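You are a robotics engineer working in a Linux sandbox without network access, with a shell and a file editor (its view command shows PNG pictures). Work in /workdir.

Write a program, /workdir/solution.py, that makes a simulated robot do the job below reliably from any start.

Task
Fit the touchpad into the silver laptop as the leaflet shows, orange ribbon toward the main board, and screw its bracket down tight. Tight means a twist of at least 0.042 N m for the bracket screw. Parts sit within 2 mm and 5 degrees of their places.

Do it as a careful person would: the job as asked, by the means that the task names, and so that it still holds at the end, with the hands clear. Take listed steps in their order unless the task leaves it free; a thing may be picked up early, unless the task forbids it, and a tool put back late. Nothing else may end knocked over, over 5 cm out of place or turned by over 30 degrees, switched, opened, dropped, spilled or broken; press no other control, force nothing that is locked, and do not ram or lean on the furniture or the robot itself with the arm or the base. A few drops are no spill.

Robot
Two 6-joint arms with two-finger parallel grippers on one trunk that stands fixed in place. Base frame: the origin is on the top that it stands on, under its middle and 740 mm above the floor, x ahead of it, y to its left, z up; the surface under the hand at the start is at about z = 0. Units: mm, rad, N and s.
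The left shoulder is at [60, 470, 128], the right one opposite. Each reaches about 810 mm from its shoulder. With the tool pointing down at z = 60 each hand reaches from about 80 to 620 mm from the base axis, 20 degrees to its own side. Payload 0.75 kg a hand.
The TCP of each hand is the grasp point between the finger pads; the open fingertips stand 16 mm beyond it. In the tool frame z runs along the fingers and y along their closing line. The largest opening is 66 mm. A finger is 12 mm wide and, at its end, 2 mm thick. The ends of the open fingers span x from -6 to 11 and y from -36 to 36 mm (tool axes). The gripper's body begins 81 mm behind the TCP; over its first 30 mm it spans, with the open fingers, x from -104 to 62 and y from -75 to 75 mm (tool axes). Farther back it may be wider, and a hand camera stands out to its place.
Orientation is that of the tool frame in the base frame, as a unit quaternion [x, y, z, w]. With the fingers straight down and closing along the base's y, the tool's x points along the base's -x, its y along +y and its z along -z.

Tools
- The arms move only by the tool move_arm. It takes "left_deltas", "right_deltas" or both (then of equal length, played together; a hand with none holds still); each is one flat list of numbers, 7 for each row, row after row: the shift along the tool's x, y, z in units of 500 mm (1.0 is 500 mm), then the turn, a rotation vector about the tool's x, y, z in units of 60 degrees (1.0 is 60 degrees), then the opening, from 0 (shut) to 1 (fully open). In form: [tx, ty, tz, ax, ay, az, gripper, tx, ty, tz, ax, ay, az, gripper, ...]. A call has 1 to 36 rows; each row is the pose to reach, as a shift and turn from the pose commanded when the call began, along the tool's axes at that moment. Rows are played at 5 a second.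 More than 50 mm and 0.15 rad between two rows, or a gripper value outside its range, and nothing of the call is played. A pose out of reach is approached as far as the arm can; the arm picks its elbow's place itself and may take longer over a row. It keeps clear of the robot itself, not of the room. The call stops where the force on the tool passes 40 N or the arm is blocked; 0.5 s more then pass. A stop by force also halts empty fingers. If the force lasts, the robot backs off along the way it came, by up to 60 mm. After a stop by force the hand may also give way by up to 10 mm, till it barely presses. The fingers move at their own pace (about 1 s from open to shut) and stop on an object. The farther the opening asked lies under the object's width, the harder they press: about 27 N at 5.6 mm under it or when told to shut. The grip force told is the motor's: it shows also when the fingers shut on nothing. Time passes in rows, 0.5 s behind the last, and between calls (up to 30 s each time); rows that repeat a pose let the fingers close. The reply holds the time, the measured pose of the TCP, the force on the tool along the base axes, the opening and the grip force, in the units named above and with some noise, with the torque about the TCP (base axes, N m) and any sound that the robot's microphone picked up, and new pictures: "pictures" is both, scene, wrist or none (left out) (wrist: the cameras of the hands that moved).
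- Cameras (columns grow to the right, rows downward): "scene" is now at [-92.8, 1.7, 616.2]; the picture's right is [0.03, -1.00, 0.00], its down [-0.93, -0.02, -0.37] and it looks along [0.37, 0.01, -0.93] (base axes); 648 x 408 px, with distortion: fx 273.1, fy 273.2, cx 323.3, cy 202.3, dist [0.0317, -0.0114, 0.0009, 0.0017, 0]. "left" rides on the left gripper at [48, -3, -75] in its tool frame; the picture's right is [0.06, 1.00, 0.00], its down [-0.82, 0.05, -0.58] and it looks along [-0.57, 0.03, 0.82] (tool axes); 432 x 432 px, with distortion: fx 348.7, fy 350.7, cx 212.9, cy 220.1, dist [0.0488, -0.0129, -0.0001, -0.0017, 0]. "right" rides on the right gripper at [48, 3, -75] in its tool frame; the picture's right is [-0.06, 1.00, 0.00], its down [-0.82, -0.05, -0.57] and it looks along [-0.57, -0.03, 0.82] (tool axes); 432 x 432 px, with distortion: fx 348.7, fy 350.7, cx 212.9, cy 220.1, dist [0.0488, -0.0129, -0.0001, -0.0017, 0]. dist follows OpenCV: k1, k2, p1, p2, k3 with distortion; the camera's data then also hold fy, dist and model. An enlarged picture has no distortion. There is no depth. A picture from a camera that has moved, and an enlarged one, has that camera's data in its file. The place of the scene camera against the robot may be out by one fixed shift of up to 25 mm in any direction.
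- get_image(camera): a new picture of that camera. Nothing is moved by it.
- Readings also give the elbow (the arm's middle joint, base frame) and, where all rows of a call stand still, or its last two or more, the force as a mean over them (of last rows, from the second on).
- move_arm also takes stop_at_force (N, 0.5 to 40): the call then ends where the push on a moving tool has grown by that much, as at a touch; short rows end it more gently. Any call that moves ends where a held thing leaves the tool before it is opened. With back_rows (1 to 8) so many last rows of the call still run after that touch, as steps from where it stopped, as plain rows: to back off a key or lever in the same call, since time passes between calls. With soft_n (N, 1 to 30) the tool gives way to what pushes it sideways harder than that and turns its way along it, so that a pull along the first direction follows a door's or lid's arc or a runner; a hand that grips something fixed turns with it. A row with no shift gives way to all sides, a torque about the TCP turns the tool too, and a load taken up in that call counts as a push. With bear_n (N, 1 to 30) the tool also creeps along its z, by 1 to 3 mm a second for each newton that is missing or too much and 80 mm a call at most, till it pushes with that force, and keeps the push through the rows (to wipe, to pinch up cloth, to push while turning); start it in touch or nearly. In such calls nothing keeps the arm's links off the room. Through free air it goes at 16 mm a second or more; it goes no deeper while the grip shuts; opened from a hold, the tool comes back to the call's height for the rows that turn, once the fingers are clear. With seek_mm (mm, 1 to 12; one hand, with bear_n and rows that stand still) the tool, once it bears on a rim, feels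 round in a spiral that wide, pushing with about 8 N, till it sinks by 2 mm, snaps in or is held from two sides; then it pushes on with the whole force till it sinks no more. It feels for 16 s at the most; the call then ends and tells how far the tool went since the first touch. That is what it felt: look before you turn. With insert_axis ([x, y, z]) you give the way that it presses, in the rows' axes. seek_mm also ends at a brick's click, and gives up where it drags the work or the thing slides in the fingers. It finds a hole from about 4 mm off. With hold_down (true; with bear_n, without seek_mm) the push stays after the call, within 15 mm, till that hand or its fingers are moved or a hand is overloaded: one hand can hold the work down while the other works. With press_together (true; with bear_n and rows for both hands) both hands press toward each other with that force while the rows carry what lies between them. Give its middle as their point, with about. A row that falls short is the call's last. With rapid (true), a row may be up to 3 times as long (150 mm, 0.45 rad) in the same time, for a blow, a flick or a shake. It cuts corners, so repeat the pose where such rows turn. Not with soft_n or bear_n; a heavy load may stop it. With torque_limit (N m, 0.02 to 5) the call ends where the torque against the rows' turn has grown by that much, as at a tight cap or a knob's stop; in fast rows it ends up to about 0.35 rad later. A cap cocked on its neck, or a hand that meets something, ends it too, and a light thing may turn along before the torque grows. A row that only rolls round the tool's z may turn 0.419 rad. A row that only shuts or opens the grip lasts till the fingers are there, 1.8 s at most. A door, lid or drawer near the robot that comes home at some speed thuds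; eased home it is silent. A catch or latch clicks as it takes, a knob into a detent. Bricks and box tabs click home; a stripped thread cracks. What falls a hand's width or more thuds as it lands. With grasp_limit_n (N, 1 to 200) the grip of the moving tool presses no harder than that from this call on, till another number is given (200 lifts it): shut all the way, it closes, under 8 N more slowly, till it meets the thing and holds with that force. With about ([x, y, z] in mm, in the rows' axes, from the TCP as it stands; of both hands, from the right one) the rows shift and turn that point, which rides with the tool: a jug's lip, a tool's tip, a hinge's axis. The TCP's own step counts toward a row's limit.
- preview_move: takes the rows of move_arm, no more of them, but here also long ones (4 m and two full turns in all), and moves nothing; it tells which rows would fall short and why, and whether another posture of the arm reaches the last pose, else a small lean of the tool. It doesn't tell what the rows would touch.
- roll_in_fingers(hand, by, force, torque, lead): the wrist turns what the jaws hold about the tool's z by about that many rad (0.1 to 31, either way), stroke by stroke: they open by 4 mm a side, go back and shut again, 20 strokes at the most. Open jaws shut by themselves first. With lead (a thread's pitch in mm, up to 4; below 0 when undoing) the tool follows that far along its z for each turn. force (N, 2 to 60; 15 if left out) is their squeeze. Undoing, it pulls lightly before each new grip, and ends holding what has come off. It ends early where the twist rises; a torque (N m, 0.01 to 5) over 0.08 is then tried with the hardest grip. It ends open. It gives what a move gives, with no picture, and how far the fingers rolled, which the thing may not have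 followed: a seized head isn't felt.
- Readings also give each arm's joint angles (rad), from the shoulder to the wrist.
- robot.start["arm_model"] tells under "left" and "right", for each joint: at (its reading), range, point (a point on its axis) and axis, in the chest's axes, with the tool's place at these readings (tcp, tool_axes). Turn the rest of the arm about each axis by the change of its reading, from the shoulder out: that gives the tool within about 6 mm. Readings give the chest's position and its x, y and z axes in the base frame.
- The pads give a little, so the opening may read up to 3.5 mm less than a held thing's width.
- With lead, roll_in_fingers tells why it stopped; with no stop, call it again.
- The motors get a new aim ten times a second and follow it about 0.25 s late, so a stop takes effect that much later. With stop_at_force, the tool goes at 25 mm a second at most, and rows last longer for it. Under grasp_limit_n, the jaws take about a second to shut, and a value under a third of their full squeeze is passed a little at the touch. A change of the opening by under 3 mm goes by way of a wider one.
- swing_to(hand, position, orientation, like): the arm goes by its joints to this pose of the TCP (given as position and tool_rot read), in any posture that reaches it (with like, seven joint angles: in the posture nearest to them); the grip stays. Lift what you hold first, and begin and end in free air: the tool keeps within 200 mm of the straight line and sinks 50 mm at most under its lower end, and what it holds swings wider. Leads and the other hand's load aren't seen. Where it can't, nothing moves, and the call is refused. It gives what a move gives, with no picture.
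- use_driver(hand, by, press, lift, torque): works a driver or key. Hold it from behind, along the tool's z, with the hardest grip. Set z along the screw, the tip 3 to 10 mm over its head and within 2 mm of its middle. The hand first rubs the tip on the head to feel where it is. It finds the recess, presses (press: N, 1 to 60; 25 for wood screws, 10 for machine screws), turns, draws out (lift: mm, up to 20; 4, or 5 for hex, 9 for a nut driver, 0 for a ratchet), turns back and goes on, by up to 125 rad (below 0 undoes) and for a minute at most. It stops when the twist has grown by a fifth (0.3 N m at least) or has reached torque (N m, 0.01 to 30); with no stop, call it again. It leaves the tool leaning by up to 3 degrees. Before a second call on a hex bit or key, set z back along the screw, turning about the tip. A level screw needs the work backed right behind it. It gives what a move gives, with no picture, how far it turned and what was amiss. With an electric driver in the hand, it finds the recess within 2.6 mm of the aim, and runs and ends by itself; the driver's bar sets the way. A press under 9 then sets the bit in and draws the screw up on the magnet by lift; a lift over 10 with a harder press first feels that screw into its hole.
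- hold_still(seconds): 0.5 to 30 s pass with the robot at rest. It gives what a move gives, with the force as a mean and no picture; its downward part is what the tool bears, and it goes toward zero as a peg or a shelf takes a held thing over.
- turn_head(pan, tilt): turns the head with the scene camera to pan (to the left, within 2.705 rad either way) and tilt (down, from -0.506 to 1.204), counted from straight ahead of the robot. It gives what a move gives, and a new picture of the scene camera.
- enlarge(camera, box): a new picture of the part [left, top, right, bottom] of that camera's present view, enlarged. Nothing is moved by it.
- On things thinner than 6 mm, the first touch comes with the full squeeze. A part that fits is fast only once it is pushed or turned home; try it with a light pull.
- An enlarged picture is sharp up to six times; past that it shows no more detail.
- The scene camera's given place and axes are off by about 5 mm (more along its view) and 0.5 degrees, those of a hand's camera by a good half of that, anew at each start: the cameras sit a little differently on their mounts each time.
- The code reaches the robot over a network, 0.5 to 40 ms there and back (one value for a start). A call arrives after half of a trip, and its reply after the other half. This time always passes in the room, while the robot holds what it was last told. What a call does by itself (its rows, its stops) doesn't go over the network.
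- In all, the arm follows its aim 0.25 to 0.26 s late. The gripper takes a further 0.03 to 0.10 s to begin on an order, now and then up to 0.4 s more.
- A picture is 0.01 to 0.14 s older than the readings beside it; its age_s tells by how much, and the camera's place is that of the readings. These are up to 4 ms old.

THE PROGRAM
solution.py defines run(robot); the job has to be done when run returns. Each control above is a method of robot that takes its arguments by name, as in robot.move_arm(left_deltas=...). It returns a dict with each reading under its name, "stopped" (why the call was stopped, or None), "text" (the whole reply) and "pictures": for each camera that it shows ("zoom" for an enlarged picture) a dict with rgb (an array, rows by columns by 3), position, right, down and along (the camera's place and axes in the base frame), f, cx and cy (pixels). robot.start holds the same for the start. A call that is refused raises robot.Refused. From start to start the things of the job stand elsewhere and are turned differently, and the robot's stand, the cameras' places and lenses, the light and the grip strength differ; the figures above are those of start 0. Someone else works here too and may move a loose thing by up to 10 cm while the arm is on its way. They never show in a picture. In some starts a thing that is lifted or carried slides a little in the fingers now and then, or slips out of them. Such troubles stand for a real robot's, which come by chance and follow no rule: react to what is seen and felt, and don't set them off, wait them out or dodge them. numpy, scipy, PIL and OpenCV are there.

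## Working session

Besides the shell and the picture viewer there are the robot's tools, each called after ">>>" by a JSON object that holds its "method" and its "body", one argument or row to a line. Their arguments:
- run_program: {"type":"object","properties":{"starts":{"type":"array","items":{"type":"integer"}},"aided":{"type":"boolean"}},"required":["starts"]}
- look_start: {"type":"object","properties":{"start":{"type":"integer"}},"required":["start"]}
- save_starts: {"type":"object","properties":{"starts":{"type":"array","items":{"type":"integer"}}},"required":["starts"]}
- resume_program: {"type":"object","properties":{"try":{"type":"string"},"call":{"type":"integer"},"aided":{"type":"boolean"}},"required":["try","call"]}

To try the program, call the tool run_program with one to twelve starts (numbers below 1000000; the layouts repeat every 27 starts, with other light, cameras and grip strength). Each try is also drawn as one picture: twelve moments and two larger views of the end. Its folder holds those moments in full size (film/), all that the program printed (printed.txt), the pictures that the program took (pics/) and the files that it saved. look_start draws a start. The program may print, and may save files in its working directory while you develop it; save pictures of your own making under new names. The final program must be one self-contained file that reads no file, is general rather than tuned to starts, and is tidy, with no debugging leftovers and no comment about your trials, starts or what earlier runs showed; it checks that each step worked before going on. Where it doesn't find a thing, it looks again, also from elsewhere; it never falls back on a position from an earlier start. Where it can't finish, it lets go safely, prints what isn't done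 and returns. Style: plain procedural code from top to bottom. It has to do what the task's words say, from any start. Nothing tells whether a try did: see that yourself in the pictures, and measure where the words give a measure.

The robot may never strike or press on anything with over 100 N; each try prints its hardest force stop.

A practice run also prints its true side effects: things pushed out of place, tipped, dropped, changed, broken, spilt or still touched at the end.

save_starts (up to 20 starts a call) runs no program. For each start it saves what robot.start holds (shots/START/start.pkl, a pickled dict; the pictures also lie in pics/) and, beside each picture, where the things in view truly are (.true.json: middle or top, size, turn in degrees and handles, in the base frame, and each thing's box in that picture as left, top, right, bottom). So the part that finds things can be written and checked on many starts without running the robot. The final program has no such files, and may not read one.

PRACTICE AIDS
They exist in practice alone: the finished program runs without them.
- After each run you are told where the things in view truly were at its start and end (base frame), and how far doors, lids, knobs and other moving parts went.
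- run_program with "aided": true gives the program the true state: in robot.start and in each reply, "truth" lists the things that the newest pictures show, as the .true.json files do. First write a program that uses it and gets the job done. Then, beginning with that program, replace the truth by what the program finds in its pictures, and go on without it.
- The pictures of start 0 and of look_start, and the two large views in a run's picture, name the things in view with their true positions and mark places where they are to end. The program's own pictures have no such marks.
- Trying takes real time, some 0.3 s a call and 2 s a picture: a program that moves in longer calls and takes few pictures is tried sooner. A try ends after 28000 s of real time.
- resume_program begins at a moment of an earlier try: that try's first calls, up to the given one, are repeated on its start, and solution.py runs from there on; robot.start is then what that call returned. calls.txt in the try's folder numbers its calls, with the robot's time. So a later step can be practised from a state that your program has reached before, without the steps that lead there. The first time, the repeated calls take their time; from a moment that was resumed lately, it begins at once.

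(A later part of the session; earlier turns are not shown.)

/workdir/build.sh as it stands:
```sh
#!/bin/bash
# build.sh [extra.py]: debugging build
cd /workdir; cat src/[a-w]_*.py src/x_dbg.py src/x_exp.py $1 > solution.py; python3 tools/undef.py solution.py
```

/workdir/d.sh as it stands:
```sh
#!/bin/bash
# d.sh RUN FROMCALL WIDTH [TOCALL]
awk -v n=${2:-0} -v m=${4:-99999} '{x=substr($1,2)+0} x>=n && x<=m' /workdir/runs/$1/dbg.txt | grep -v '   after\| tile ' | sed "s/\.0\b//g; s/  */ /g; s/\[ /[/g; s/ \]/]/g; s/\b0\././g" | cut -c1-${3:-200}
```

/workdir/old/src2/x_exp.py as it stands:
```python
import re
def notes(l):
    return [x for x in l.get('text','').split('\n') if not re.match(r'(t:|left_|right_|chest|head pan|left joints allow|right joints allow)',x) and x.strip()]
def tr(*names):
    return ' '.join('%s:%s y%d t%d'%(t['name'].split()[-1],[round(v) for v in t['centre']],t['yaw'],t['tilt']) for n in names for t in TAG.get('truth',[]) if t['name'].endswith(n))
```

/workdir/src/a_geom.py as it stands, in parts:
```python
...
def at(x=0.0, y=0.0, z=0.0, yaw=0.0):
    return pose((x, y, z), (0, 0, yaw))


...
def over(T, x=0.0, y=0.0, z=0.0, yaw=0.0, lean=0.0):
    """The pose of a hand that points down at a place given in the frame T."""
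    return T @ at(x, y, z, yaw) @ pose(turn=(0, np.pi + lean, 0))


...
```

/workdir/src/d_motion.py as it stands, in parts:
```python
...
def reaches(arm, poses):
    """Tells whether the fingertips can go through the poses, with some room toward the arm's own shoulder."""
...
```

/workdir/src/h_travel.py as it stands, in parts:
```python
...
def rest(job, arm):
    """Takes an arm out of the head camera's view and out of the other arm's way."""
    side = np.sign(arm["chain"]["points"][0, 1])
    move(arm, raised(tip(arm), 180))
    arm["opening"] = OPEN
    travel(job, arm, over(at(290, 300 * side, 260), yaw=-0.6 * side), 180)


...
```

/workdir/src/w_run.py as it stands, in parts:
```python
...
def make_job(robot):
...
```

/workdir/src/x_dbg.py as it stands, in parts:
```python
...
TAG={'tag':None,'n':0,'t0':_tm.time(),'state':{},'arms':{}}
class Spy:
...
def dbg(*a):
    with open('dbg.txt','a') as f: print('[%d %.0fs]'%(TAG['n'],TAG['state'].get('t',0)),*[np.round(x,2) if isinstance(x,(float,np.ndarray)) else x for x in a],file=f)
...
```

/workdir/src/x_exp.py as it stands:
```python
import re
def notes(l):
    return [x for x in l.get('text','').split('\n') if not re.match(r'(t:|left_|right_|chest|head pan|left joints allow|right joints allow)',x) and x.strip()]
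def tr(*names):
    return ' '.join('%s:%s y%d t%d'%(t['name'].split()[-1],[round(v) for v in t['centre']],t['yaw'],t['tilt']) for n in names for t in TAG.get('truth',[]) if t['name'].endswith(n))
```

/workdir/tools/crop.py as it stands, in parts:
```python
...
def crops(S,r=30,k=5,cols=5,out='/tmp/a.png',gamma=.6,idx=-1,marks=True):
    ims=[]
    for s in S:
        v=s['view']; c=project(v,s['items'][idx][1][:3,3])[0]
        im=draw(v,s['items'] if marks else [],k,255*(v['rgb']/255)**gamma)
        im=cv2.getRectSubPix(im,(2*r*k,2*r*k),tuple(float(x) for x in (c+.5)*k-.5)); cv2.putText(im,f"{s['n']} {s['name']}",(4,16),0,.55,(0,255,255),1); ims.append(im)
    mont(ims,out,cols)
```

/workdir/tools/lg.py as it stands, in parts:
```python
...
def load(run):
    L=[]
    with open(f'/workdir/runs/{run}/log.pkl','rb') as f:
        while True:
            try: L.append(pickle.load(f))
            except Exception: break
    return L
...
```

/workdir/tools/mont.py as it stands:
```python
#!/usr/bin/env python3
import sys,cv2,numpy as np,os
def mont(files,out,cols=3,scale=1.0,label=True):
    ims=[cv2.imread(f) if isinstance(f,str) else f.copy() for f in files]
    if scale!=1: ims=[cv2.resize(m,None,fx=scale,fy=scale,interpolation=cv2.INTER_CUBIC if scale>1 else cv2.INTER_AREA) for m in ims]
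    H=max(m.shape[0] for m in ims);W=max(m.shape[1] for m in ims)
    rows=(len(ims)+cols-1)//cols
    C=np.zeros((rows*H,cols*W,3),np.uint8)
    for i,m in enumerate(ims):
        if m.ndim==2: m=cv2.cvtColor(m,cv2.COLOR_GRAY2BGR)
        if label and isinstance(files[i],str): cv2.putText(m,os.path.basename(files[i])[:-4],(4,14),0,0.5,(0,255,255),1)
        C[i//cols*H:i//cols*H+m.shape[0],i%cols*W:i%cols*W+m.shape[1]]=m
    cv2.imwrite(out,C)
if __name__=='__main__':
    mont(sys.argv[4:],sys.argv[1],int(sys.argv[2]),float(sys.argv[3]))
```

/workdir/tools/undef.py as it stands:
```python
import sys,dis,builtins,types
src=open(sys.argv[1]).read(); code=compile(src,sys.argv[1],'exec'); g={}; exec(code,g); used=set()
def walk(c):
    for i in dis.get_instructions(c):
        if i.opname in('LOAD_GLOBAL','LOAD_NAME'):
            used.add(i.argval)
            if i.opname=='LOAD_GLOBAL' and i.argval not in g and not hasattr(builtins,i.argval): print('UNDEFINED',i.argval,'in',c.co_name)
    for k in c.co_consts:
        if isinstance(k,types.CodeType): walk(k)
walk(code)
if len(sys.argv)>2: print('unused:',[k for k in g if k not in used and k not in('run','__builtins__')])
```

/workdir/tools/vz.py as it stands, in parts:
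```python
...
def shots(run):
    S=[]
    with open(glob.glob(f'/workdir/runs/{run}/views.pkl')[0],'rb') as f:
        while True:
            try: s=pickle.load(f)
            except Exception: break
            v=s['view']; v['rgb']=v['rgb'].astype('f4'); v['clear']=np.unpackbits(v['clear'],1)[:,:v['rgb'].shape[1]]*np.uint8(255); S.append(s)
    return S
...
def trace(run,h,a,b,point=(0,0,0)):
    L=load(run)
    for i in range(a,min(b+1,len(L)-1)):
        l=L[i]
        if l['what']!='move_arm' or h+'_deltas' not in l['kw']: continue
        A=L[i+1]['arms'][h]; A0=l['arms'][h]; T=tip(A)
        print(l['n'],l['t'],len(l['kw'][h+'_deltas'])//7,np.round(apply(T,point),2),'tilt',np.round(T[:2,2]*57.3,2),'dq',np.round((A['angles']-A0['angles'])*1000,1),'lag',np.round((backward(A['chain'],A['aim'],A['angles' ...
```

```bash
cd /workdir; cat tools/lg.py | head -40; python3 - <<'E'
from tools.vz import *
L=load('053_start0')
for l in L:
    if 'truth' in l and l['n']>100:
        print(l['n'],l['what'],[(t['name'].split()[-1],t['centre'],t['yaw'],t.get('tilt')) for t in l['truth'] if t['name'].endswith(('laptop',))])
E
```

```text
import pickle,sys,os,glob,numpy as np,cv2
sys.path.insert(0,'/workdir/tools')
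from mont import mont
from plot import plot
from scipy.spatial.transform import Rotation as Rot
np.set_printoptions(suppress=True,linewidth=200,precision=3)
def load(run):
    L=[]
    with open(f'/workdir/runs/{run}/log.pkl','rb') as f:
        while True:
            try: L.append(pickle.load(f))
            except Exception: break
    return L
def pics(L,tag=None,cam=None):
    out=[]
    for i,l in enumerate(L):
        if 'zoom' in l['pictures'] and (tag is None or l['tag']==tag) and (cam is None or l['what']=='zoom '+cam):
            p=dict(l['pictures']['zoom']); p['state']=l['state']; p['cam']=l['what'][5:]; p['i']=i; p['tag']=l['tag']; p['cmd']=l.get('cmd'); out.append(p)
    return out
def bgr(p): return np.ascontiguousarray(p['rgb'][:,:,::-1])
101 move_arm [('laptop', [208.0, 30.0, 10.0], -90.0, 0)]
102 move_arm [('laptop', [208.0, 30.0, 10.0], -90.0, 0)]
103 zoom left [('laptop', [208.0, 30.0, 10.0], -90.0, 0)]
104 move_arm [('laptop', [208.0, 30.0, 10.0], -90.0, 0)]
105 move_arm [('laptop', [208.0, 30.0, 10.0], -90.0, 0)]
106 move_arm [('laptop', [208.0, 30.0, 10.0], -90.0, 0)]
107 turn_head [('laptop', [208.0, 30.0, 10.0], -90.0, 0)]
108 zoom scene [('laptop', [208.0, 30.0, 10.0], -90.0, 0)]
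109 zoom scene [('laptop', [208.0, 30.0, 10.0], -90.0, 0)]
110 turn_head [('laptop', [208.0, 30.0, 10.0], -90.0, 0)]
111 zoom scene [('laptop', [208.0, 30.0, 10.0], -90.0, 0)]
112 zoom scene [('laptop', [208.0, 30.0, 10.0], -90.0, 0)]
113 move_arm [('laptop', [208.0, 30.0, 10.0], -90.0, 0)]
114 move_arm [('laptop', [208.0, 30.0, 10.0], -90.0, 0)]
115 move_arm [('laptop', [208.0, 30.0, 10.0], -90.0, 0)]
116 zoom right [('laptop', [208.0, 30.0, 10.0], -90.0, 0)]
117 move_arm [('laptop', [208.0, 30.0, 10.0], -90.0, 0)]
118 move_arm [('laptop', [208.0, 30.0, 10.0], -90.0, 0)]
119 move_arm [('laptop', [208.0, 30.0, 10.0], -90.0, 0)]
120 zoom right [('laptop', [208.0, 30.0, 10.0], -90.0, 0)]
121 move_arm [('laptop', [208.0, 30.0, 10.0], -90.0, 0)]
122 zoom right [('laptop', [208.0, 30.0, 10.0], -90.0, 0)]
123 move_arm [('laptop', [208.0, 30.0, 10.0], -90.0, 0)]
124 move_arm [('laptop', [208.0, 30.0, 10.0], -90.0, 0)]
125 zoom right [('laptop', [208.0, 30.0, 10.0], -90.0, 0)]
126 move_arm [('laptop', [208.0, 30.0, 10.0], -90.0, 0)]
127 preview_move [('laptop', [208.0, 30.0, 10.0], -90.0, 0)]
128 move_arm [('laptop', [208.0, 30.0, 10.0], -90.0, 0)]
129 move_arm [('laptop', [208.0, 30.0, 10.0], -90.0, 0)]
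130 zoom right [('laptop', [208.0, 30.0, 10.0], -90.0, 0)]
131 move_arm [('laptop', [208.0, 30.0, 10.0], -90.0, 0)]
132 move_arm [('laptop', [208.0, 30.0, 10.0], -90.0, 0)]
133 zoom right [('laptop', [208.0, 30.0, 10.0], -90.0, 0)]
134 move_arm [('laptop', [208.0, 30.0, 10.0], -90.0, 0)]
135 move_arm [('laptop', [208.0, 30.0, 10.0], -90.0, 0)]
136 move_arm [('laptop', [208.0, 30.0, 10.0], -90.0, 0)]
137 move_arm [('laptop', [208.0, 30.0, 10.0], -90.0, 0)]
138 move_arm [('laptop', [208.0, 30.0, 10.0], -90.0, 0)]
139 move_arm [('laptop', [208.0, 30.0, 10.0], -90.0, 0)]
140 move_arm [('laptop', [208.0, 30.0, 10.0], -90.0, 0)]
141 move_arm [('laptop', [208.0, 30.0, 10.0], -90.0, 0)]
142 move_arm [('laptop', [208.0, 30.0, 10.0], -90.0, 0)]
143 zoom right [('laptop', [208.0, 30.0, 10.0], -90.0, 0)]
144 move_arm [('laptop', [208.0, 30.0, 10.0], -90.0, 0)]
145 move_arm [('laptop', [208.0, 30.0, 10.0], -90.0, 0)]
146 move_arm [('laptop', [208.0, 30.0, 10.0], -90.0, 0)]
147 move_arm [('laptop', [208.0, 30.0, 10.0], -90.0, 0)]
148 move_arm [('laptop', [208.0, 30.0, 10.0], -90.0, 0)]
149 move_arm [('laptop', [208.0, 30.0, 10.0], -90.0, 0)]
150 move_arm [('laptop', [208.0, 30.0, 10.0], -90.0, 0)]
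151 move_arm [('laptop', [208.0, 30.0, 10.0], -90.0, 0)]
152 move_arm [('laptop', [208.0, 30.0, 10.0], -90.0, 0)]
153 move_arm [('laptop', [208.0, 30.0, 10.0], -90.0, 0)]
154 move_arm [('laptop', [208.0, 30.0, 10.0], -90.0, 0)]
155 move_arm [('laptop', [208.0, 30.0, 10.0], -90.0, 0)]
156 move_arm [('laptop', [208.0, 30.0, 10.0], -90.0, 0)]
157 zoom right [('laptop', [208.0, 30.0, 10.0], -90.0, 0)]
158 move_arm [('laptop', [208.0, 30.0, 10.0], -90.0, 0)]
159 move_arm [('laptop', [208.0, 30.0, 10.0], -90.0, 0)]
160 move_arm [('laptop', [208.0, 30.0, 10.0], -90.0, 0)]
161 move_arm [('laptop', [208.0, 30.0, 10.0], -90.0, 0)]
162 move_arm [('laptop', [208.0, 30.0, 10.0], -90.0, 0)]
163 move_arm [('laptop', [208.0, 30.0, 10.0], -90.0, 0)]
164 move_arm [('laptop', [208.0, 30.0, 10.0], -90.0, 0)]
165 zoom right [('laptop', [208.0, 30.0, 10.0], -90.0, 0)]
166 move_arm [('laptop', [208.0, 30.0, 10.0], -90.0, 0)]
167 move_arm [('laptop', [208.0, 30.0, 10.0], -90.0, 0)]
168 move_arm [('laptop', [208.0, 30.0, 10.0], -90.0, 0)]
169 move_arm [('laptop', [208.0, 30.0, 10.0], -90.0, 0)]
170 move_arm [('laptop', [208.0, 30.0, 10.0], -90.0, 0)]
171 zoom right [('laptop', [208.0, 30.0, 10.0], -90.0, 0)]
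172 move_arm [('laptop', [207.0, 28.0, 10.0], -89.0, 0)]
173 move_arm [('laptop', [207.0, 28.0, 10.0], -89.0, 0)]
174 zoom right [('laptop', [207.0, 28.0, 10.0], -89.0, 0)]
175 move_arm [('laptop', [207.0, 28.0, 10.0], -89.0, 0)]
176 move_arm [('laptop', [207.0, 28.0, 10.0], -89.0, 0)]
177 move_arm [('laptop', [207.0, 28.0, 10.0], -89.0, 0)]
178 zoom right [('laptop', [207.0, 28.0, 10.0], -89.0, 0)]
179 move_arm [('laptop', [207.0, 28.0, 10.0], -89.0, 0)]
180 move_arm [('laptop', [207.0, 28.0, 10.0], -89.0, 0)]
181 move_arm [('laptop', [207.0, 28.0, 10.0], -89.0, 0)]
182 preview_move [('laptop', [207.0, 28.0, 10.0], -89.0, 0)]
183 move_arm [('laptop', [207.0, 28.0, 10.0], -89.0, 0)]
184 move_arm [('laptop', [207.0, 28.0, 10.0], -89.0, 0)]
185 zoom right [('laptop', [207.0, 28.0, 10.0], -89.0, 0)]
186 move_arm [('laptop', [207.0, 28.0, 10.0], -89.0, 0)]
187 move_arm [('laptop', [207.0, 28.0, 10.0], -89.0, 0)]
188 zoom right [('laptop', [207.0, 28.0, 10.0], -89.0, 0)]
189 move_arm [('laptop', [207.0, 28.0, 10.0], -89.0, 0)]
190 move_arm [('laptop', [207.0, 28.0, 10.0], -89.0, 0)]
191 move_arm [('laptop', [207.0, 28.0, 10.0], -89.0, 0)]
192 move_arm [('laptop', [207.0, 28.0, 10.0], -89.0, 0)]
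193 move_arm [('laptop', [207.0, 28.0, 10.0], -89.0, 0)]
194 move_arm [('laptop', [207.0, 28.0, 10.0], -89.0, 0)]
195 move_arm [('laptop', [207.0, 28.0, 10.0], -89.0, 0)]
196 move_arm [('laptop', [207.0, 28.0, 10.0], -89.0, 0)]
197 move_arm [('laptop', [207.0, 28.0, 10.0], -89.0, 0)]
198 zoom right [('laptop', [207.0, 28.0, 10.0], -89.0, 0)]
199 move_arm [('laptop', [207.0, 28.0, 10.0], -89.0, 0)]
200 move_arm [('laptop', [207.0, 28.0, 10.0], -89.0, 0)]
201 move_arm [('laptop', [207.0, 28.0, 10.0], -89.0, 0)]
202 move_arm [('laptop', [207.0, 28.0, 10.0], -89.0, 0)]
203 move_arm [('laptop', [207.0, 28.0, 10.0], -89.0, 0)]
204 move_arm [('laptop', [207.0, 28.0, 10.0], -89.0, 0)]
205 move_arm [('laptop', [207.0, 28.0, 10.0], -89.0, 0)]
206 move_arm [('laptop', [207.0, 28.0, 10.0], -89.0, 0)]
207 move_arm [('laptop', [207.0, 28.0, 10.0], -89.0, 0)]
208 zoom right [('laptop', [207.0, 28.0, 10.0], -89.0, 0)]
209 move_arm [('laptop', [207.0, 28.0, 10.0], -89.0, 0)]
210 move_arm [('laptop', [207.0, 28.0, 10.0], -89.0, 0)]
211 move_arm [('laptop', [207.0, 28.0, 10.0], -89.0, 0)]
212 move_arm [('laptop', [207.0, 28.0, 10.0], -89.0, 0)]
213 move_arm [('laptop', [207.0, 28.0, 10.0], -89.0, 0)]
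214 move_arm [('laptop', [207.0, 28.0, 10.0], -89.0, 0)]
215 zoom right [('laptop', [207.0, 28.0, 10.0], -89.0, 0)]
216 move_arm [('laptop', [207.0, 28.0, 10.0], -89.0, 0)]
217 zoom right [('laptop', [207.0, 28.0, 10.0], -89.0, 0)]
218 move_arm [('laptop', [207.0, 28.0, 10.0], -89.0, 0)]
219 zoom right [('laptop', [207.0, 28.0, 10.0], -89.0, 0)]
```

```bash
cd /workdir; grep -A22 '^def roll' old/src2/d_motion.py; grep -n 'roll(' old/src2/j_screws.py; for s in 0 1 2 3 4 5 6 7 8; do echo "== $s"; ./d.sh 053_start$s 0 200 | awk '/STEP set screw 1/{f=1} /STEP tighten screw 1/{f=0} f' | grep -B1 'rolled' | grep -v '^--' | awk '{printf "%s%s", $0, (NR%2? " ":"\n")}' | sed 's/\[[0-9]* [0-9]*s\]//g' ; done; ./d.sh 034_start0 0 200 | grep 'rolled\|STARTED'
```

```text
def roll(arm, angle, step=0.41, push=0.0, **options):
    """Rolls the wrist to an angle, by step in each row; over the first quarter turn it aims push farther down."""
    turn = np.clip(angle - arm["angles"][5], -34 * step, 34 * step)
    yaws = np.linspace(0, turn, int(abs(turn) / step) + 2)[1:]
    send(arm, [arm["aim"] @ at(z=push * min(1, abs(yaw) / 1.5), yaw=yaw) for yaw in yaws], **options)


95:    roll(arm, STROKE, 0.3, torque_limit=0.04)
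== 0
 tap 1.9 [.18 -.27 -2.08] -.7 .33  rolled [-.84 -2.37 -2.85] .99 [-1.1 -11. 3.1] 5.9 2.8
== 1
 tap 1.9 [-.09 .07 -1.64] 1.4 .23  rolled [-.51 -1.71 -2.87] .81 [-.3 -10.6 1.6] 5.7 2.79
 tap 1.9 [-.72 -.78 -.73] 2.4 .51  rolled [.13 -2.14 -2.97] .91 [-.1 -2.3 5.] 5.7 2.79
== 2
 tap 1.9 [-.41 .15 -1.86] .9 .31  rolled [-.32 -.37 -2.31] .75 [-.5 -5.6 .6] 6 2.8
 tap 1.9 [-.19 .45 -1.87] 6 .25  rolled [.34 -1.1 -3.12] .34 [-.2 -.9 4.] 6 2.8
== 3
 tap 1.9 [-.67 -.87 -2.2] .4 .36  rolled [-.46 -2.12 -2.67] .88 [. -3.1 1.9] 5.9 2.79
 tap 1.9 [-.41 -.76 -1.9] 5.6 .79  rolled [.36 -.89 -3.11] .62 [.1 1.4 4.7] 5.9 2.8
 tap 1.9 [-.57 -.34 -1.83] -1.4 .08  rolled [-.9 -1.2 -2.05] .59 [.2 -1.8 3.8] 5.9 2.79
== 4
 tap 1.9 [-.37 -1.05 -3.15] -1.1 .33  rolled [-2.11 1.65 -2.33] .18 [.9 8.4 4.5] 5.7 2.79
== 5
 tap 1.9 [.24 -.19 -1.21] -.6 .59  rolled [.6 -1.4 -2.46] 1.13 [.6 6.2 9.1] 5.9 2.79
 tap 1.9 [-.03 -.19 -2.16] 2 .56  rolled [.26 -1.84 -3.02] .27 [.8 . 8.1] 5.7 2.79
== 6
 tap 1.9 [-.14 -.1 -1.95] -.6 .22  rolled [-.25 -.85 -2.77] .62 [-1.5 -11. 3.3] 5.9 2.79
 tap 1.9 [-.59 .01 -1.89] 5.3 .41  rolled [.1 -.94 -2.68] .51 [.8 -1.2 4.5] 5.9 2.79
 tap 1.9 [.18 -.34 -2.02] -.5 1.02  rolled [-.69 -2.04 -2.84] 1.69 [. -.1 9.6] 5.9 2.79
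 tap 1.9 [-.07 -.52 -1.19] 2.7 .16  rolled [.73 -1.87 -2.53] .28 [-.8 -.3 7.3] 5.9 2.8
== 7
 tap 1.9 [.22 -.19 -2.12] 1.2 .66  rolled [.09 -1.59 -2.96] .96 [-.9 -2.1 4.8] 5.8 2.8
 tap 1.9 [.39 .54 -1.32] 2.4 .61  rolled [.17 .06 -3.49] .52 [1.3 5.4 1.6] 5.8 2.79
 tap 1.9 [.26 .09 -.75] -.5 .15  rolled [-.04 -1.24 -2.44] .69 [-.7 -.6 2.9] 5.8 2.8
 tap 1.9 [.09 .17 -1.12] 2.9 .35  rolled [.45 -2.76 -3.61] .77 [-.3 -1. 4.9] 5.8 2.8
== 8
 tap 1.9 [.19 -.11 -.96] -.7 .43  rolled [-.14 -.83 -2.31] .16 [-1.6 -13.2 .] 5.5 2.8
 tap 1.9 [-.2 -.63 -2.3] 5.3 .2  rolled [.53 -2.01 -2.99] .51 [.5 -.9 6.2] 5.5 2.8
 tap 1.9 [-.34 .41 -2.36] -.7 .06  rolled [-.75 -.87 -2.85] .35 [-.3 1.8 3.5] 5.8 2.79
[160 225s] rolled [-.68 -.72 -3.01] .68 [-.2 -4.1 5.2] 5.9 2.8
[164 227s] STARTED True screw:[125, 87, 17] y101 t0 laptop:[208, 29, 10] y-90 t0
[208 302s] rolled [-.09 -.11 -2.74] .09 [1. .4 3.3] 5.9 2.8
[212 304s] STARTED True screw:[153, -29, 17] y105 t0 laptop:[208, 29, 10] y-90 t0
[262 387s] rolled [-.98 -1.19 -3.81] .29 [-2. -10.4 -2.3] 5.9 2.8
[266 389s] STARTED True screw:[153, 87, 17] y96 t0 laptop:[208, 29, 10] y-90 t0
[311 469s] rolled [-.52 -1.21 -3.12] 1.35 [.2 -.8 5.8] 5.9 2.79
[315 472s] STARTED True screw:[125, -30, 17] y83 t0 laptop:[208, 29, 10] y-90 t0
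```

```bash
cd /workdir; python3 - <<'E'
from tools.crop import *
S=[]
for s in (0,3,4,9,8):
    A=shots('053_start%d'%s); last=None
    for i,a in enumerate(A):
        if a['name']=='screw' and A[i-1]['name']=='in':
            for b in (A[i-1],a): b['name']+=' s%d'%s; S.append(b)
print(len(S))
crops(S,r=105,k=1,cols=8,gamma=.45,marks=False)
E
```

```text
26
```

View /tmp/a.png

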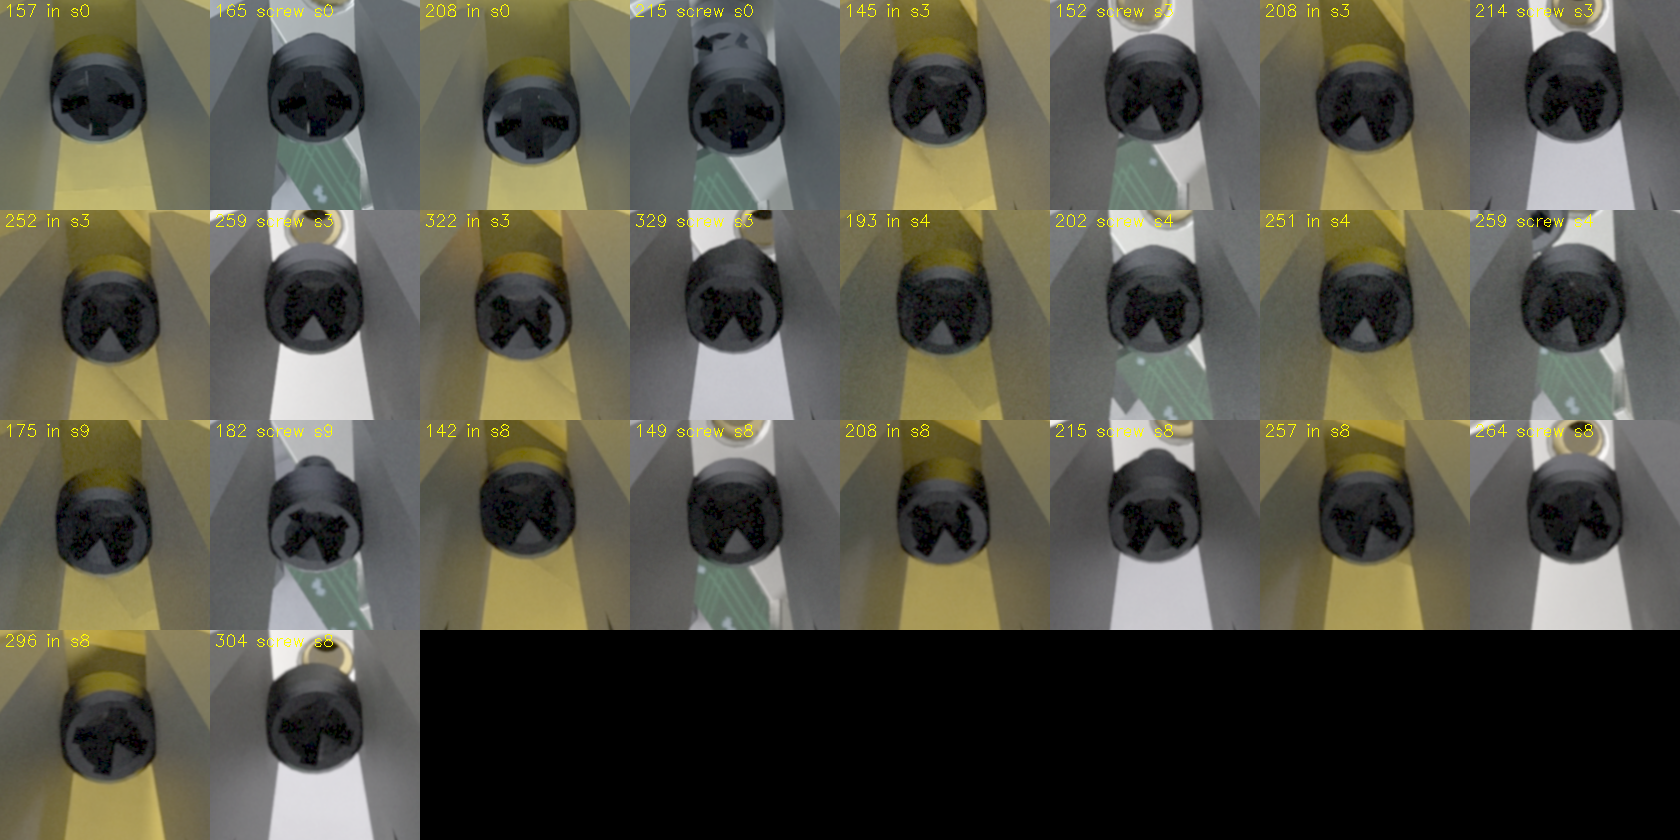

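```bash
cd /workdir; python3 - <<'E'
from tools.crop import *
S=[]
for s in (4,0,8,3):
    A=shots('053_start%d'%s); last=None
    for i,a in enumerate(A):
        if a['name']=='rolled':
            for b in (A[i-3],A[i-1],a,A[i+1]): b['name']+=' s%d'%s; S.append(b)
print(len(S))
crops(S,r=105,k=1,cols=8,gamma=.45,marks=False)
for s,n in ((9,176),(0,158),(8,209),(8,143),(8,258)):
    print(s); trace('053_start%d'%s,'right',n-4,n+1)
E
```

```text
32
9
172 157.6 1 [ 108.57 -209.61   13.24] tilt [-0.1   0.17] dq [ 0.2  0.4 -1.4 -1.2  0.4 -0.6] lag [ 0.5  0.5 -6.1 18.9 -0.9] m [ 1.9  3.3 -5.4 10.   1.4  6.9 17.7  1. ]
173 158.7 2 [ 108.72 -209.51   13.34] tilt [-0.23  0.23] dq [-2.5 -0.2 -0.2  3.5 -0.1 -6.1] lag [ 3.   0.7 -5.9 15.4 -0.8] m [ 1.9  3.3 -5.4 10.   1.3  7.  17.7  1. ]
174 159.4 1 [ 108.71 -209.41   13.44] tilt [-0.24  0.25] dq [ 0.  -0.1 -0.2  0.2  0.1 -0.3] lag [ 3.   0.8 -5.7 15.2 -0.9] m [ 1.9  3.3 -5.4 10.   1.3  7.  17.7  1. ]
176 161.0 5 [ 108.96 -209.67   25.69] tilt [-0.09  0.77] dq [ -1.  -37.   -9.6  -0.4  37.3  -0.7] lag [  2.9  -8.2 -13.   17.8   9.9] m [ 1.9  3.3 -5.4 10.   1.3  7.  17.7  1. ]
177 161.8 1 [ 108.33 -210.52   34.27] tilt [-0.12  0.74] dq [  1.2 -22.8 -10.3   0.3  33.8  -0.4] lag [  0.7 -12.7 -11.8  17.1   7.3] m [ 1.9  3.3 -4.1  9.5 -0.1  7.7 17.7  1. ]
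0
154 144.1 1 [  -4.37 -180.49   12.43] tilt [0.31 0.09] dq [ 2.9 -0.   0.  -0.6 -0.2  1.7] lag [ 4.1  3.7 -1.3 18.8 -1.9] m [ 0.3  2.7 -5.2  9.1  1.2  6.6 18.2  1. ]
155 145.2 2 [  -4.27 -180.5    12.33] tilt [0.34 0.07] dq [-0.1  0.4 -0.  -0.4  0.  -2.1] lag [ 4.2  3.3 -1.3 19.2 -2. ] m [ 0.4  2.7 -5.2  9.1  1.2  6.6 18.2  1. ]
156 145.9 1 [  -4.27 -180.51   12.24] tilt [0.34 0.06] dq [-0.   0.3  0.   0.  -0.2  0. ] lag [ 4.2  3.1 -1.3 19.2 -1.8] m [ 0.4  2.7 -5.2  9.1  1.2  6.6 18.2  1. ]
158 147.5 5 [  -4.69 -181.36   23.6 ] tilt [ 0.29 -0.14] dq [  0.8 -27.4 -15.    2.3  45.7  -4.4] lag [ -0.4 -15.6  -6.4  16.3  -1.6] m [ 0.4  2.7 -5.2  9.1  1.2  6.6 18.2  1. ]
159 148.2 1 [  -4.56 -182.26   33.81] tilt [ 0.21 -0.13] dq [ -0.7 -26.2 -11.3   1.6  36.9  -2.1] lag [  1.2 -14.2 -11.3  16.    4.3] m [ 0.4  2.7 -5.5  9.2  0.9  6.7 17.2  1. ]
8
205 212.4 1 [ 129.72 -258.15   13.6 ] tilt [0.38 0.08] dq [ 0.3 -0.1  1.   0.1 -0.1  0. ] lag [ 6.2 11.2  5.4 13.7  2.7] m [ 2.1  3.4  0.2  9.9 -1.6  7.8 13.8  1. ]
206 213.5 2 [ 129.64 -258.23   13.46] tilt [0.37 0.03] dq [ 0.3  0.7 -0.  -0.1  0.2  1.9] lag [ 5.9 10.5  5.4 13.9  2.5] m [ 2.2  3.5  0.4 10.  -1.6  7.8 13.8  1. ]
207 214.2 1 [ 129.63 -258.33   13.37] tilt [0.37 0.01] dq [-0.1  0.2  0.2 -0.1 -0.1 -0. ] lag [ 6.  10.3  5.2 13.9  2.6] m [ 2.2  3.5  0.4 10.  -1.6  7.8 13.8  1. ]
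209 215.8 5 [ 129.77 -257.45   26.13] tilt [0.43 0.07] dq [  1.3 -33.6 -21.6  -0.7  53.9   1.8] lag [ 0.8 -9.6 -6.2 15.1  2.2] m [ 2.2  3.5  0.4 10.  -1.6  7.8 13.8  1. ]
210 216.5 1 [ 130.16 -256.6    35.73] tilt [0.44 0.08] dq [ -0.5 -22.  -18.8   0.3  40.6  -1.6] lag [  2.6 -10.6  -4.3  14.2   0.6] m [ 2.2  3.5  0.4 10.  -0.9  7.5 13.9  1. ]
8
139 132.2 1 [ 109.3  -233.21   13.25] tilt [-0.12 -0.43] dq [ 0.2 -1.5  2.3  0.3  1.  -0. ] lag [  3.9 -12.8   9.9  14.8  -1.4] m [ 1.8  4.8 -1.4 10.3 -0.5  9.1 15.1  1.8]
140 133.3 2 [ 108.95 -234.25   13.04] tilt [-0.16 -0.49] dq [ 0.1 -2.   3.2  0.6 -0.1  0.2] lag [  3.9 -10.8   6.7  14.2  -1.3] m [ 1.8  4.8 -1.7 10.5 -0.2  9.3 15.1  1.8]
141 134.0 1 [ 108.86 -234.28   13.03] tilt [-0.16 -0.46] dq [ 0.3 -0.4  0.5  0.1 -0.6  0. ] lag [  3.6 -10.4   6.1  14.   -0.7] m [ 1.8  4.8 -1.7 10.5 -0.2  9.3 15.1  1.8]
143 135.6 5 [ 109.46 -232.94   24.63] tilt [-0.04 -0.14] dq [ -0.5 -30.2 -17.3  -1.2  41.7  -0. ] lag [  2.3 -13.7  -9.5  16.2   8.9] m [ 1.8  4.8 -1.7 10.5 -0.2  9.3 15.1  1.8]
144 136.3 1 [ 108.88 -233.57   34.79] tilt [-0.08 -0.11] dq [  1.  -27.8 -13.2   1.   40.5   1.6] lag [  0.8 -10.6 -12.7  14.    9.3] m [ 1.8  4.8 -2.  10.7 -0.2  9.3 15.1  1.8]
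8
254 286.3 1 [ 150.02 -283.13   13.12] tilt [-0.05 -0.42] dq [ -2.6   0.2  -0.7   0.3  -0.4 -11.9] lag [ -2.5 -12.1   5.6   8.8  -0.7] m [ 1.4  3.6 -1.9  8.7  1.9  7.   9.1  1.2]
255 287.4 2 [ 150.03 -283.12   13.2 ] tilt [-0.05 -0.41] dq [ 0.  -0.3 -0.   0.   0.2 -0. ] lag [ -2.5 -11.8   5.7   8.8  -0.9] m [ 1.3  3.7 -2.3  9.   1.9  7.   9.1  1.2]
256 288.1 1 [ 150.01 -283.15   13.19] tilt [-0.03 -0.39] dq [ 0.  -0.4  0.5 -0.  -0.6  0. ] lag [ -2.5 -11.3   5.2   8.8  -0.3] m [ 1.3  3.7 -2.3  9.   1.9  7.   9.1  1.2]
258 289.6 5 [ 151.13 -282.28   25.31] tilt [0.29 0.  ] dq [ -0.8 -37.2 -17.4  -2.7  46.   -2.1] lag [ 2.1 -9.  -6.7 12.   7.9] m [ 1.3  3.7 -2.3  9.   1.9  7.   9.1  1.2]
259 290.4 1 [ 150.93 -282.59   34.71] tilt [ 0.25 -0.1 ] dq [  0.4 -25.3 -16.3  -0.   43.5  -0.1] lag [  0.9 -11.3  -6.4  10.8   3.4] m [ 1.3  3.7 -1.8  8.6  1.4  7.3 10.3  1. ]
```

View /tmp/a.png

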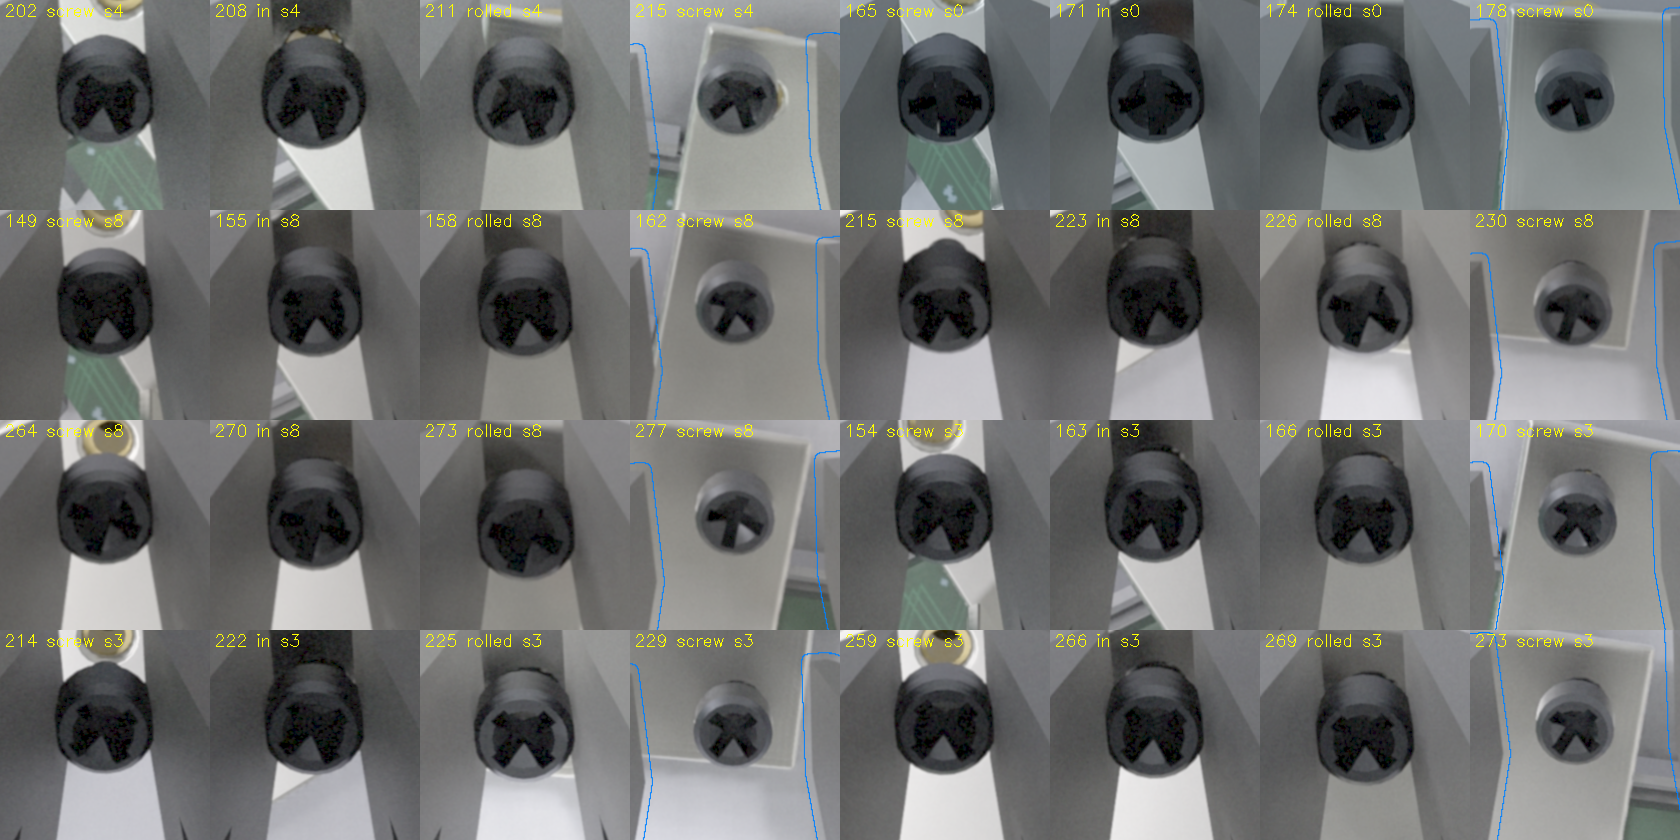

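```bash
cd /workdir; cat > exp/reach2.py <<'E'
def run(robot):
    robot=Spy(robot); job=make_job(robot); TAG['job']=job
    arm=job['right']; rest(job,job['left']); rest(job,arm)
    s=arm['chain']['points'][0]
    arm['opening']=16
    for b in (50,75,95,110):
        for turn in (-2.4,-1.57,-0.8,0,0.8,1.57,2.4):
            out=''
            for d in (120,130,140,150,160,170,180,200,230,260,290,320,350,380):
                P=at(s[0]+d*np.cos(b/57.3),s[1]+d*np.sin(b/57.3),14,b/57.3+turn)
                out+='+' if reaches(arm,[over(P,z=z) for z in (70,35,0)]) else '.'
            dbg(b,turn,out)
E
./build.sh exp/reach2.py; python3 - <<'E'
import json,glob,numpy as np
for s in range(27):
    T={}
    for f in glob.glob(f'/workdir/shots/{s}/**/*.true.json',recursive=True):
        J=json.load(open(f)); J=J if isinstance(J,list) else J.get('things',J)
        for t in J: T[t['name']]=t
    r=T.get('screw rack'); d=T.get('screwdriver stand')
    if not r: print(s,'?'); continue
    c=np.array(r['centre'][:2]); y=np.radians(r['yaw']); u=np.array([np.cos(y),np.sin(y)])
    P=[c+k*32.2*u-(60,-470) for k in (-1.5,1.5)]
    print(s,c.astype(int),int(r['yaw']),[(int(np.hypot(*p)),int(np.degrees(np.arctan2(p[1],p[0]))),int((r['yaw']-np.degrees(np.arctan2(p[1],p[0]))+90)%180-90)) for p in P],d and [int(v) for v in d['centre'][:2]])
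E
```

```text
0 [  14 -237] -77 [(285, 101, 1), (189, 100, 2)] [324, -285]
1 [ 165 -234] -96 [(304, 68, 15), (212, 61, 22)] [296, -268]
2 [  44 -226] -99 [(291, 91, -10), (197, 96, -15)] [281, -269]
3 [  87 -260] -62 [(252, 89, 28), (174, 73, 44)] [326, -292]
4 [ 101 -243] -65 [(271, 85, 29), (193, 71, 43)] [213, -188]
5 [  56 -257] -85 [(261, 91, 3), (164, 89, 5)] [233, -257]
6 [  39 -210] -94 [(308, 93, -7), (213, 96, -10)] [231, -270]
7 [  14 -232] -89 [(290, 99, -8), (195, 103, -12)] [188, -291]
8 [ 146 -264] -51 [(249, 77, 51), (204, 55, 73)] [307, -276]
9 [ 135 -255] -71 [(267, 77, 31), (192, 61, 47)] [329, -264]
10 [  40 -134] -97 [(384, 92, -9), (289, 95, -12)] [205, -233]
11 [  22 -252] -63 [(267, 102, 14), (175, 95, 21)] [304, -240]
12 [ 100 -294] -113 [(228, 75, -8), (133, 80, -13)] [212, -287]
13 [  95 -284] -84 [(235, 82, 13), (143, 73, 22)] [254, -227]
14 [ 154 -303] -86 [(233, 67, 26), (153, 50, 43)] [265, -218]
15 [ 120 -258] -74 [(262, 79, 26), (181, 66, 39)] [238, -278]
16 [ 171 -243] -85 [(295, 68, 26), (212, 57, 37)] [302, -204]
17 [  28 -129] -117 [(384, 91, -28), (302, 100, -37)] [316, -268]
18 [ 175 -215] -95 [(325, 68, 16), (234, 61, 23)] [298, -266]
19 [  10 -238] -78 [(285, 102, 0), (189, 102, 0)] [197, -250]
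20 [  95 -285] -81 [(234, 83, 15), (143, 72, 26)] [225, -236]
21 [  79 -252] -62 [(260, 90, 27), (180, 76, 41)] [283, -199]
22 [ 172 -268] -93 [(275, 65, 21), (188, 54, 32)] [354, -251]
23 [ 104 -273] -91 [(249, 79, 9), (154, 73, 15)] [230, -229]
24 [  66 -240] -92 [(278, 88, 0), (181, 88, 0)] [216, -279]
25 [  83 -272] -71 [(243, 88, 20), (157, 75, 33)] [190, -211]
26 [ 115 -295] -102 [(231, 73, 4), (135, 70, 7)] [207, -215]
```

>>> {"method": "run_program", "body": {
  "starts": [0],
  "aided": true
}}

```text
start 0: the program ran to its end; ended at 20 s after 398 calls; force stops 0; side effects: none; picture: runs/054_start0/film.png
truly, at the start (base frame, mm): green touchpad middle [277.0, 342.0, 14.0], turned -103.0 degrees; touchpad bracket middle [190.0, 367.0, 16.0], turned -108.0 degrees; leaflet middle [497.0, 49.0, 133.0], turned -97.0 degrees; small screwdriver middle [325.0, -286.0, 76.0], turned -85.0 degrees; silver laptop middle [208.0, 30.0, 10.0], turned -90.0 degrees; screwdriver stand middle [324.0, -285.0, 23.0], turned -85.0 degrees; parts board middle [234.0, 354.0, 6.0], turned -106.0 degrees; duct tape middle [530.0, -390.0, 24.0], turned -90.0 degrees; screw rack middle [14.0, -237.0, 7.0], turned -77.0 degrees; mug middle [520.0, 430.0, 48.0], turned 60.0 degrees
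truly, at the end (base frame, mm): green touchpad middle [277.0, 342.0, 14.0], turned -103.0 degrees; touchpad bracket middle [190.0, 367.0, 16.0], turned -108.0 degrees; small screwdriver middle [325.0, -286.0, 76.0], turned -85.0 degrees; screwdriver stand middle [324.0, -285.0, 23.0], turned -85.0 degrees; parts board middle [234.0, 354.0, 6.0], turned -106.0 degrees; mug middle [520.0, 430.0, 48.0], turned 60.0 degrees; duct tape middle [530.0, -390.0, 24.0], turned -90.0 degrees; leaflet middle [497.0, 49.0, 133.0], turned -97.0 degrees; blue drive carton middle [250.0, -560.0, 9.0], turned -95.0 degrees; silver laptop middle [208.0, 30.0, 10.0], turned -90.0 degrees; screw rack middle [14.0, -237.0, 7.0], turned -77.0 degrees; green memory carton middle [110.0, -570.0, 9.0], turned -86.0 degrees
```

```bash
cd /workdir; ./d.sh 054_start0 0 100 | cut -d' ' -f3-
```

```text
50 -2.4 .....+++++++++
50 -1.57 ......++++++++
50 -.8 ......++++++++
50 0 ..++++++++++++
50 .8 ......++++++++
50 1.57 ......++++++++
50 2.4 ......++++++++
75 -2.4 .....+++++++++
75 -1.57 .....+++++++++
75 -.8 .....+++++++++
75 0 ..++++++++++++
75 .8 .....+++++++++
75 1.57 .....+++++++++
75 2.4 .....+++++++++
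95 -2.4 ......++++++++
95 -1.57 ......+++++++.
95 -.8 .....++++++++.
95 0 ..+++++++++++.
95 .8 ......+++++++.
95 1.57 ......+++++++.
95 2.4 ....+++++++++.
110 -2.4 ......++++++++
110 -1.57 ......++++++++
110 -.8 ......+++++++.
110 0 ..+++++++++++.
110 .8 ......++++++++
110 1.57 ......++++++++
110 2.4 .....+++++++++
```

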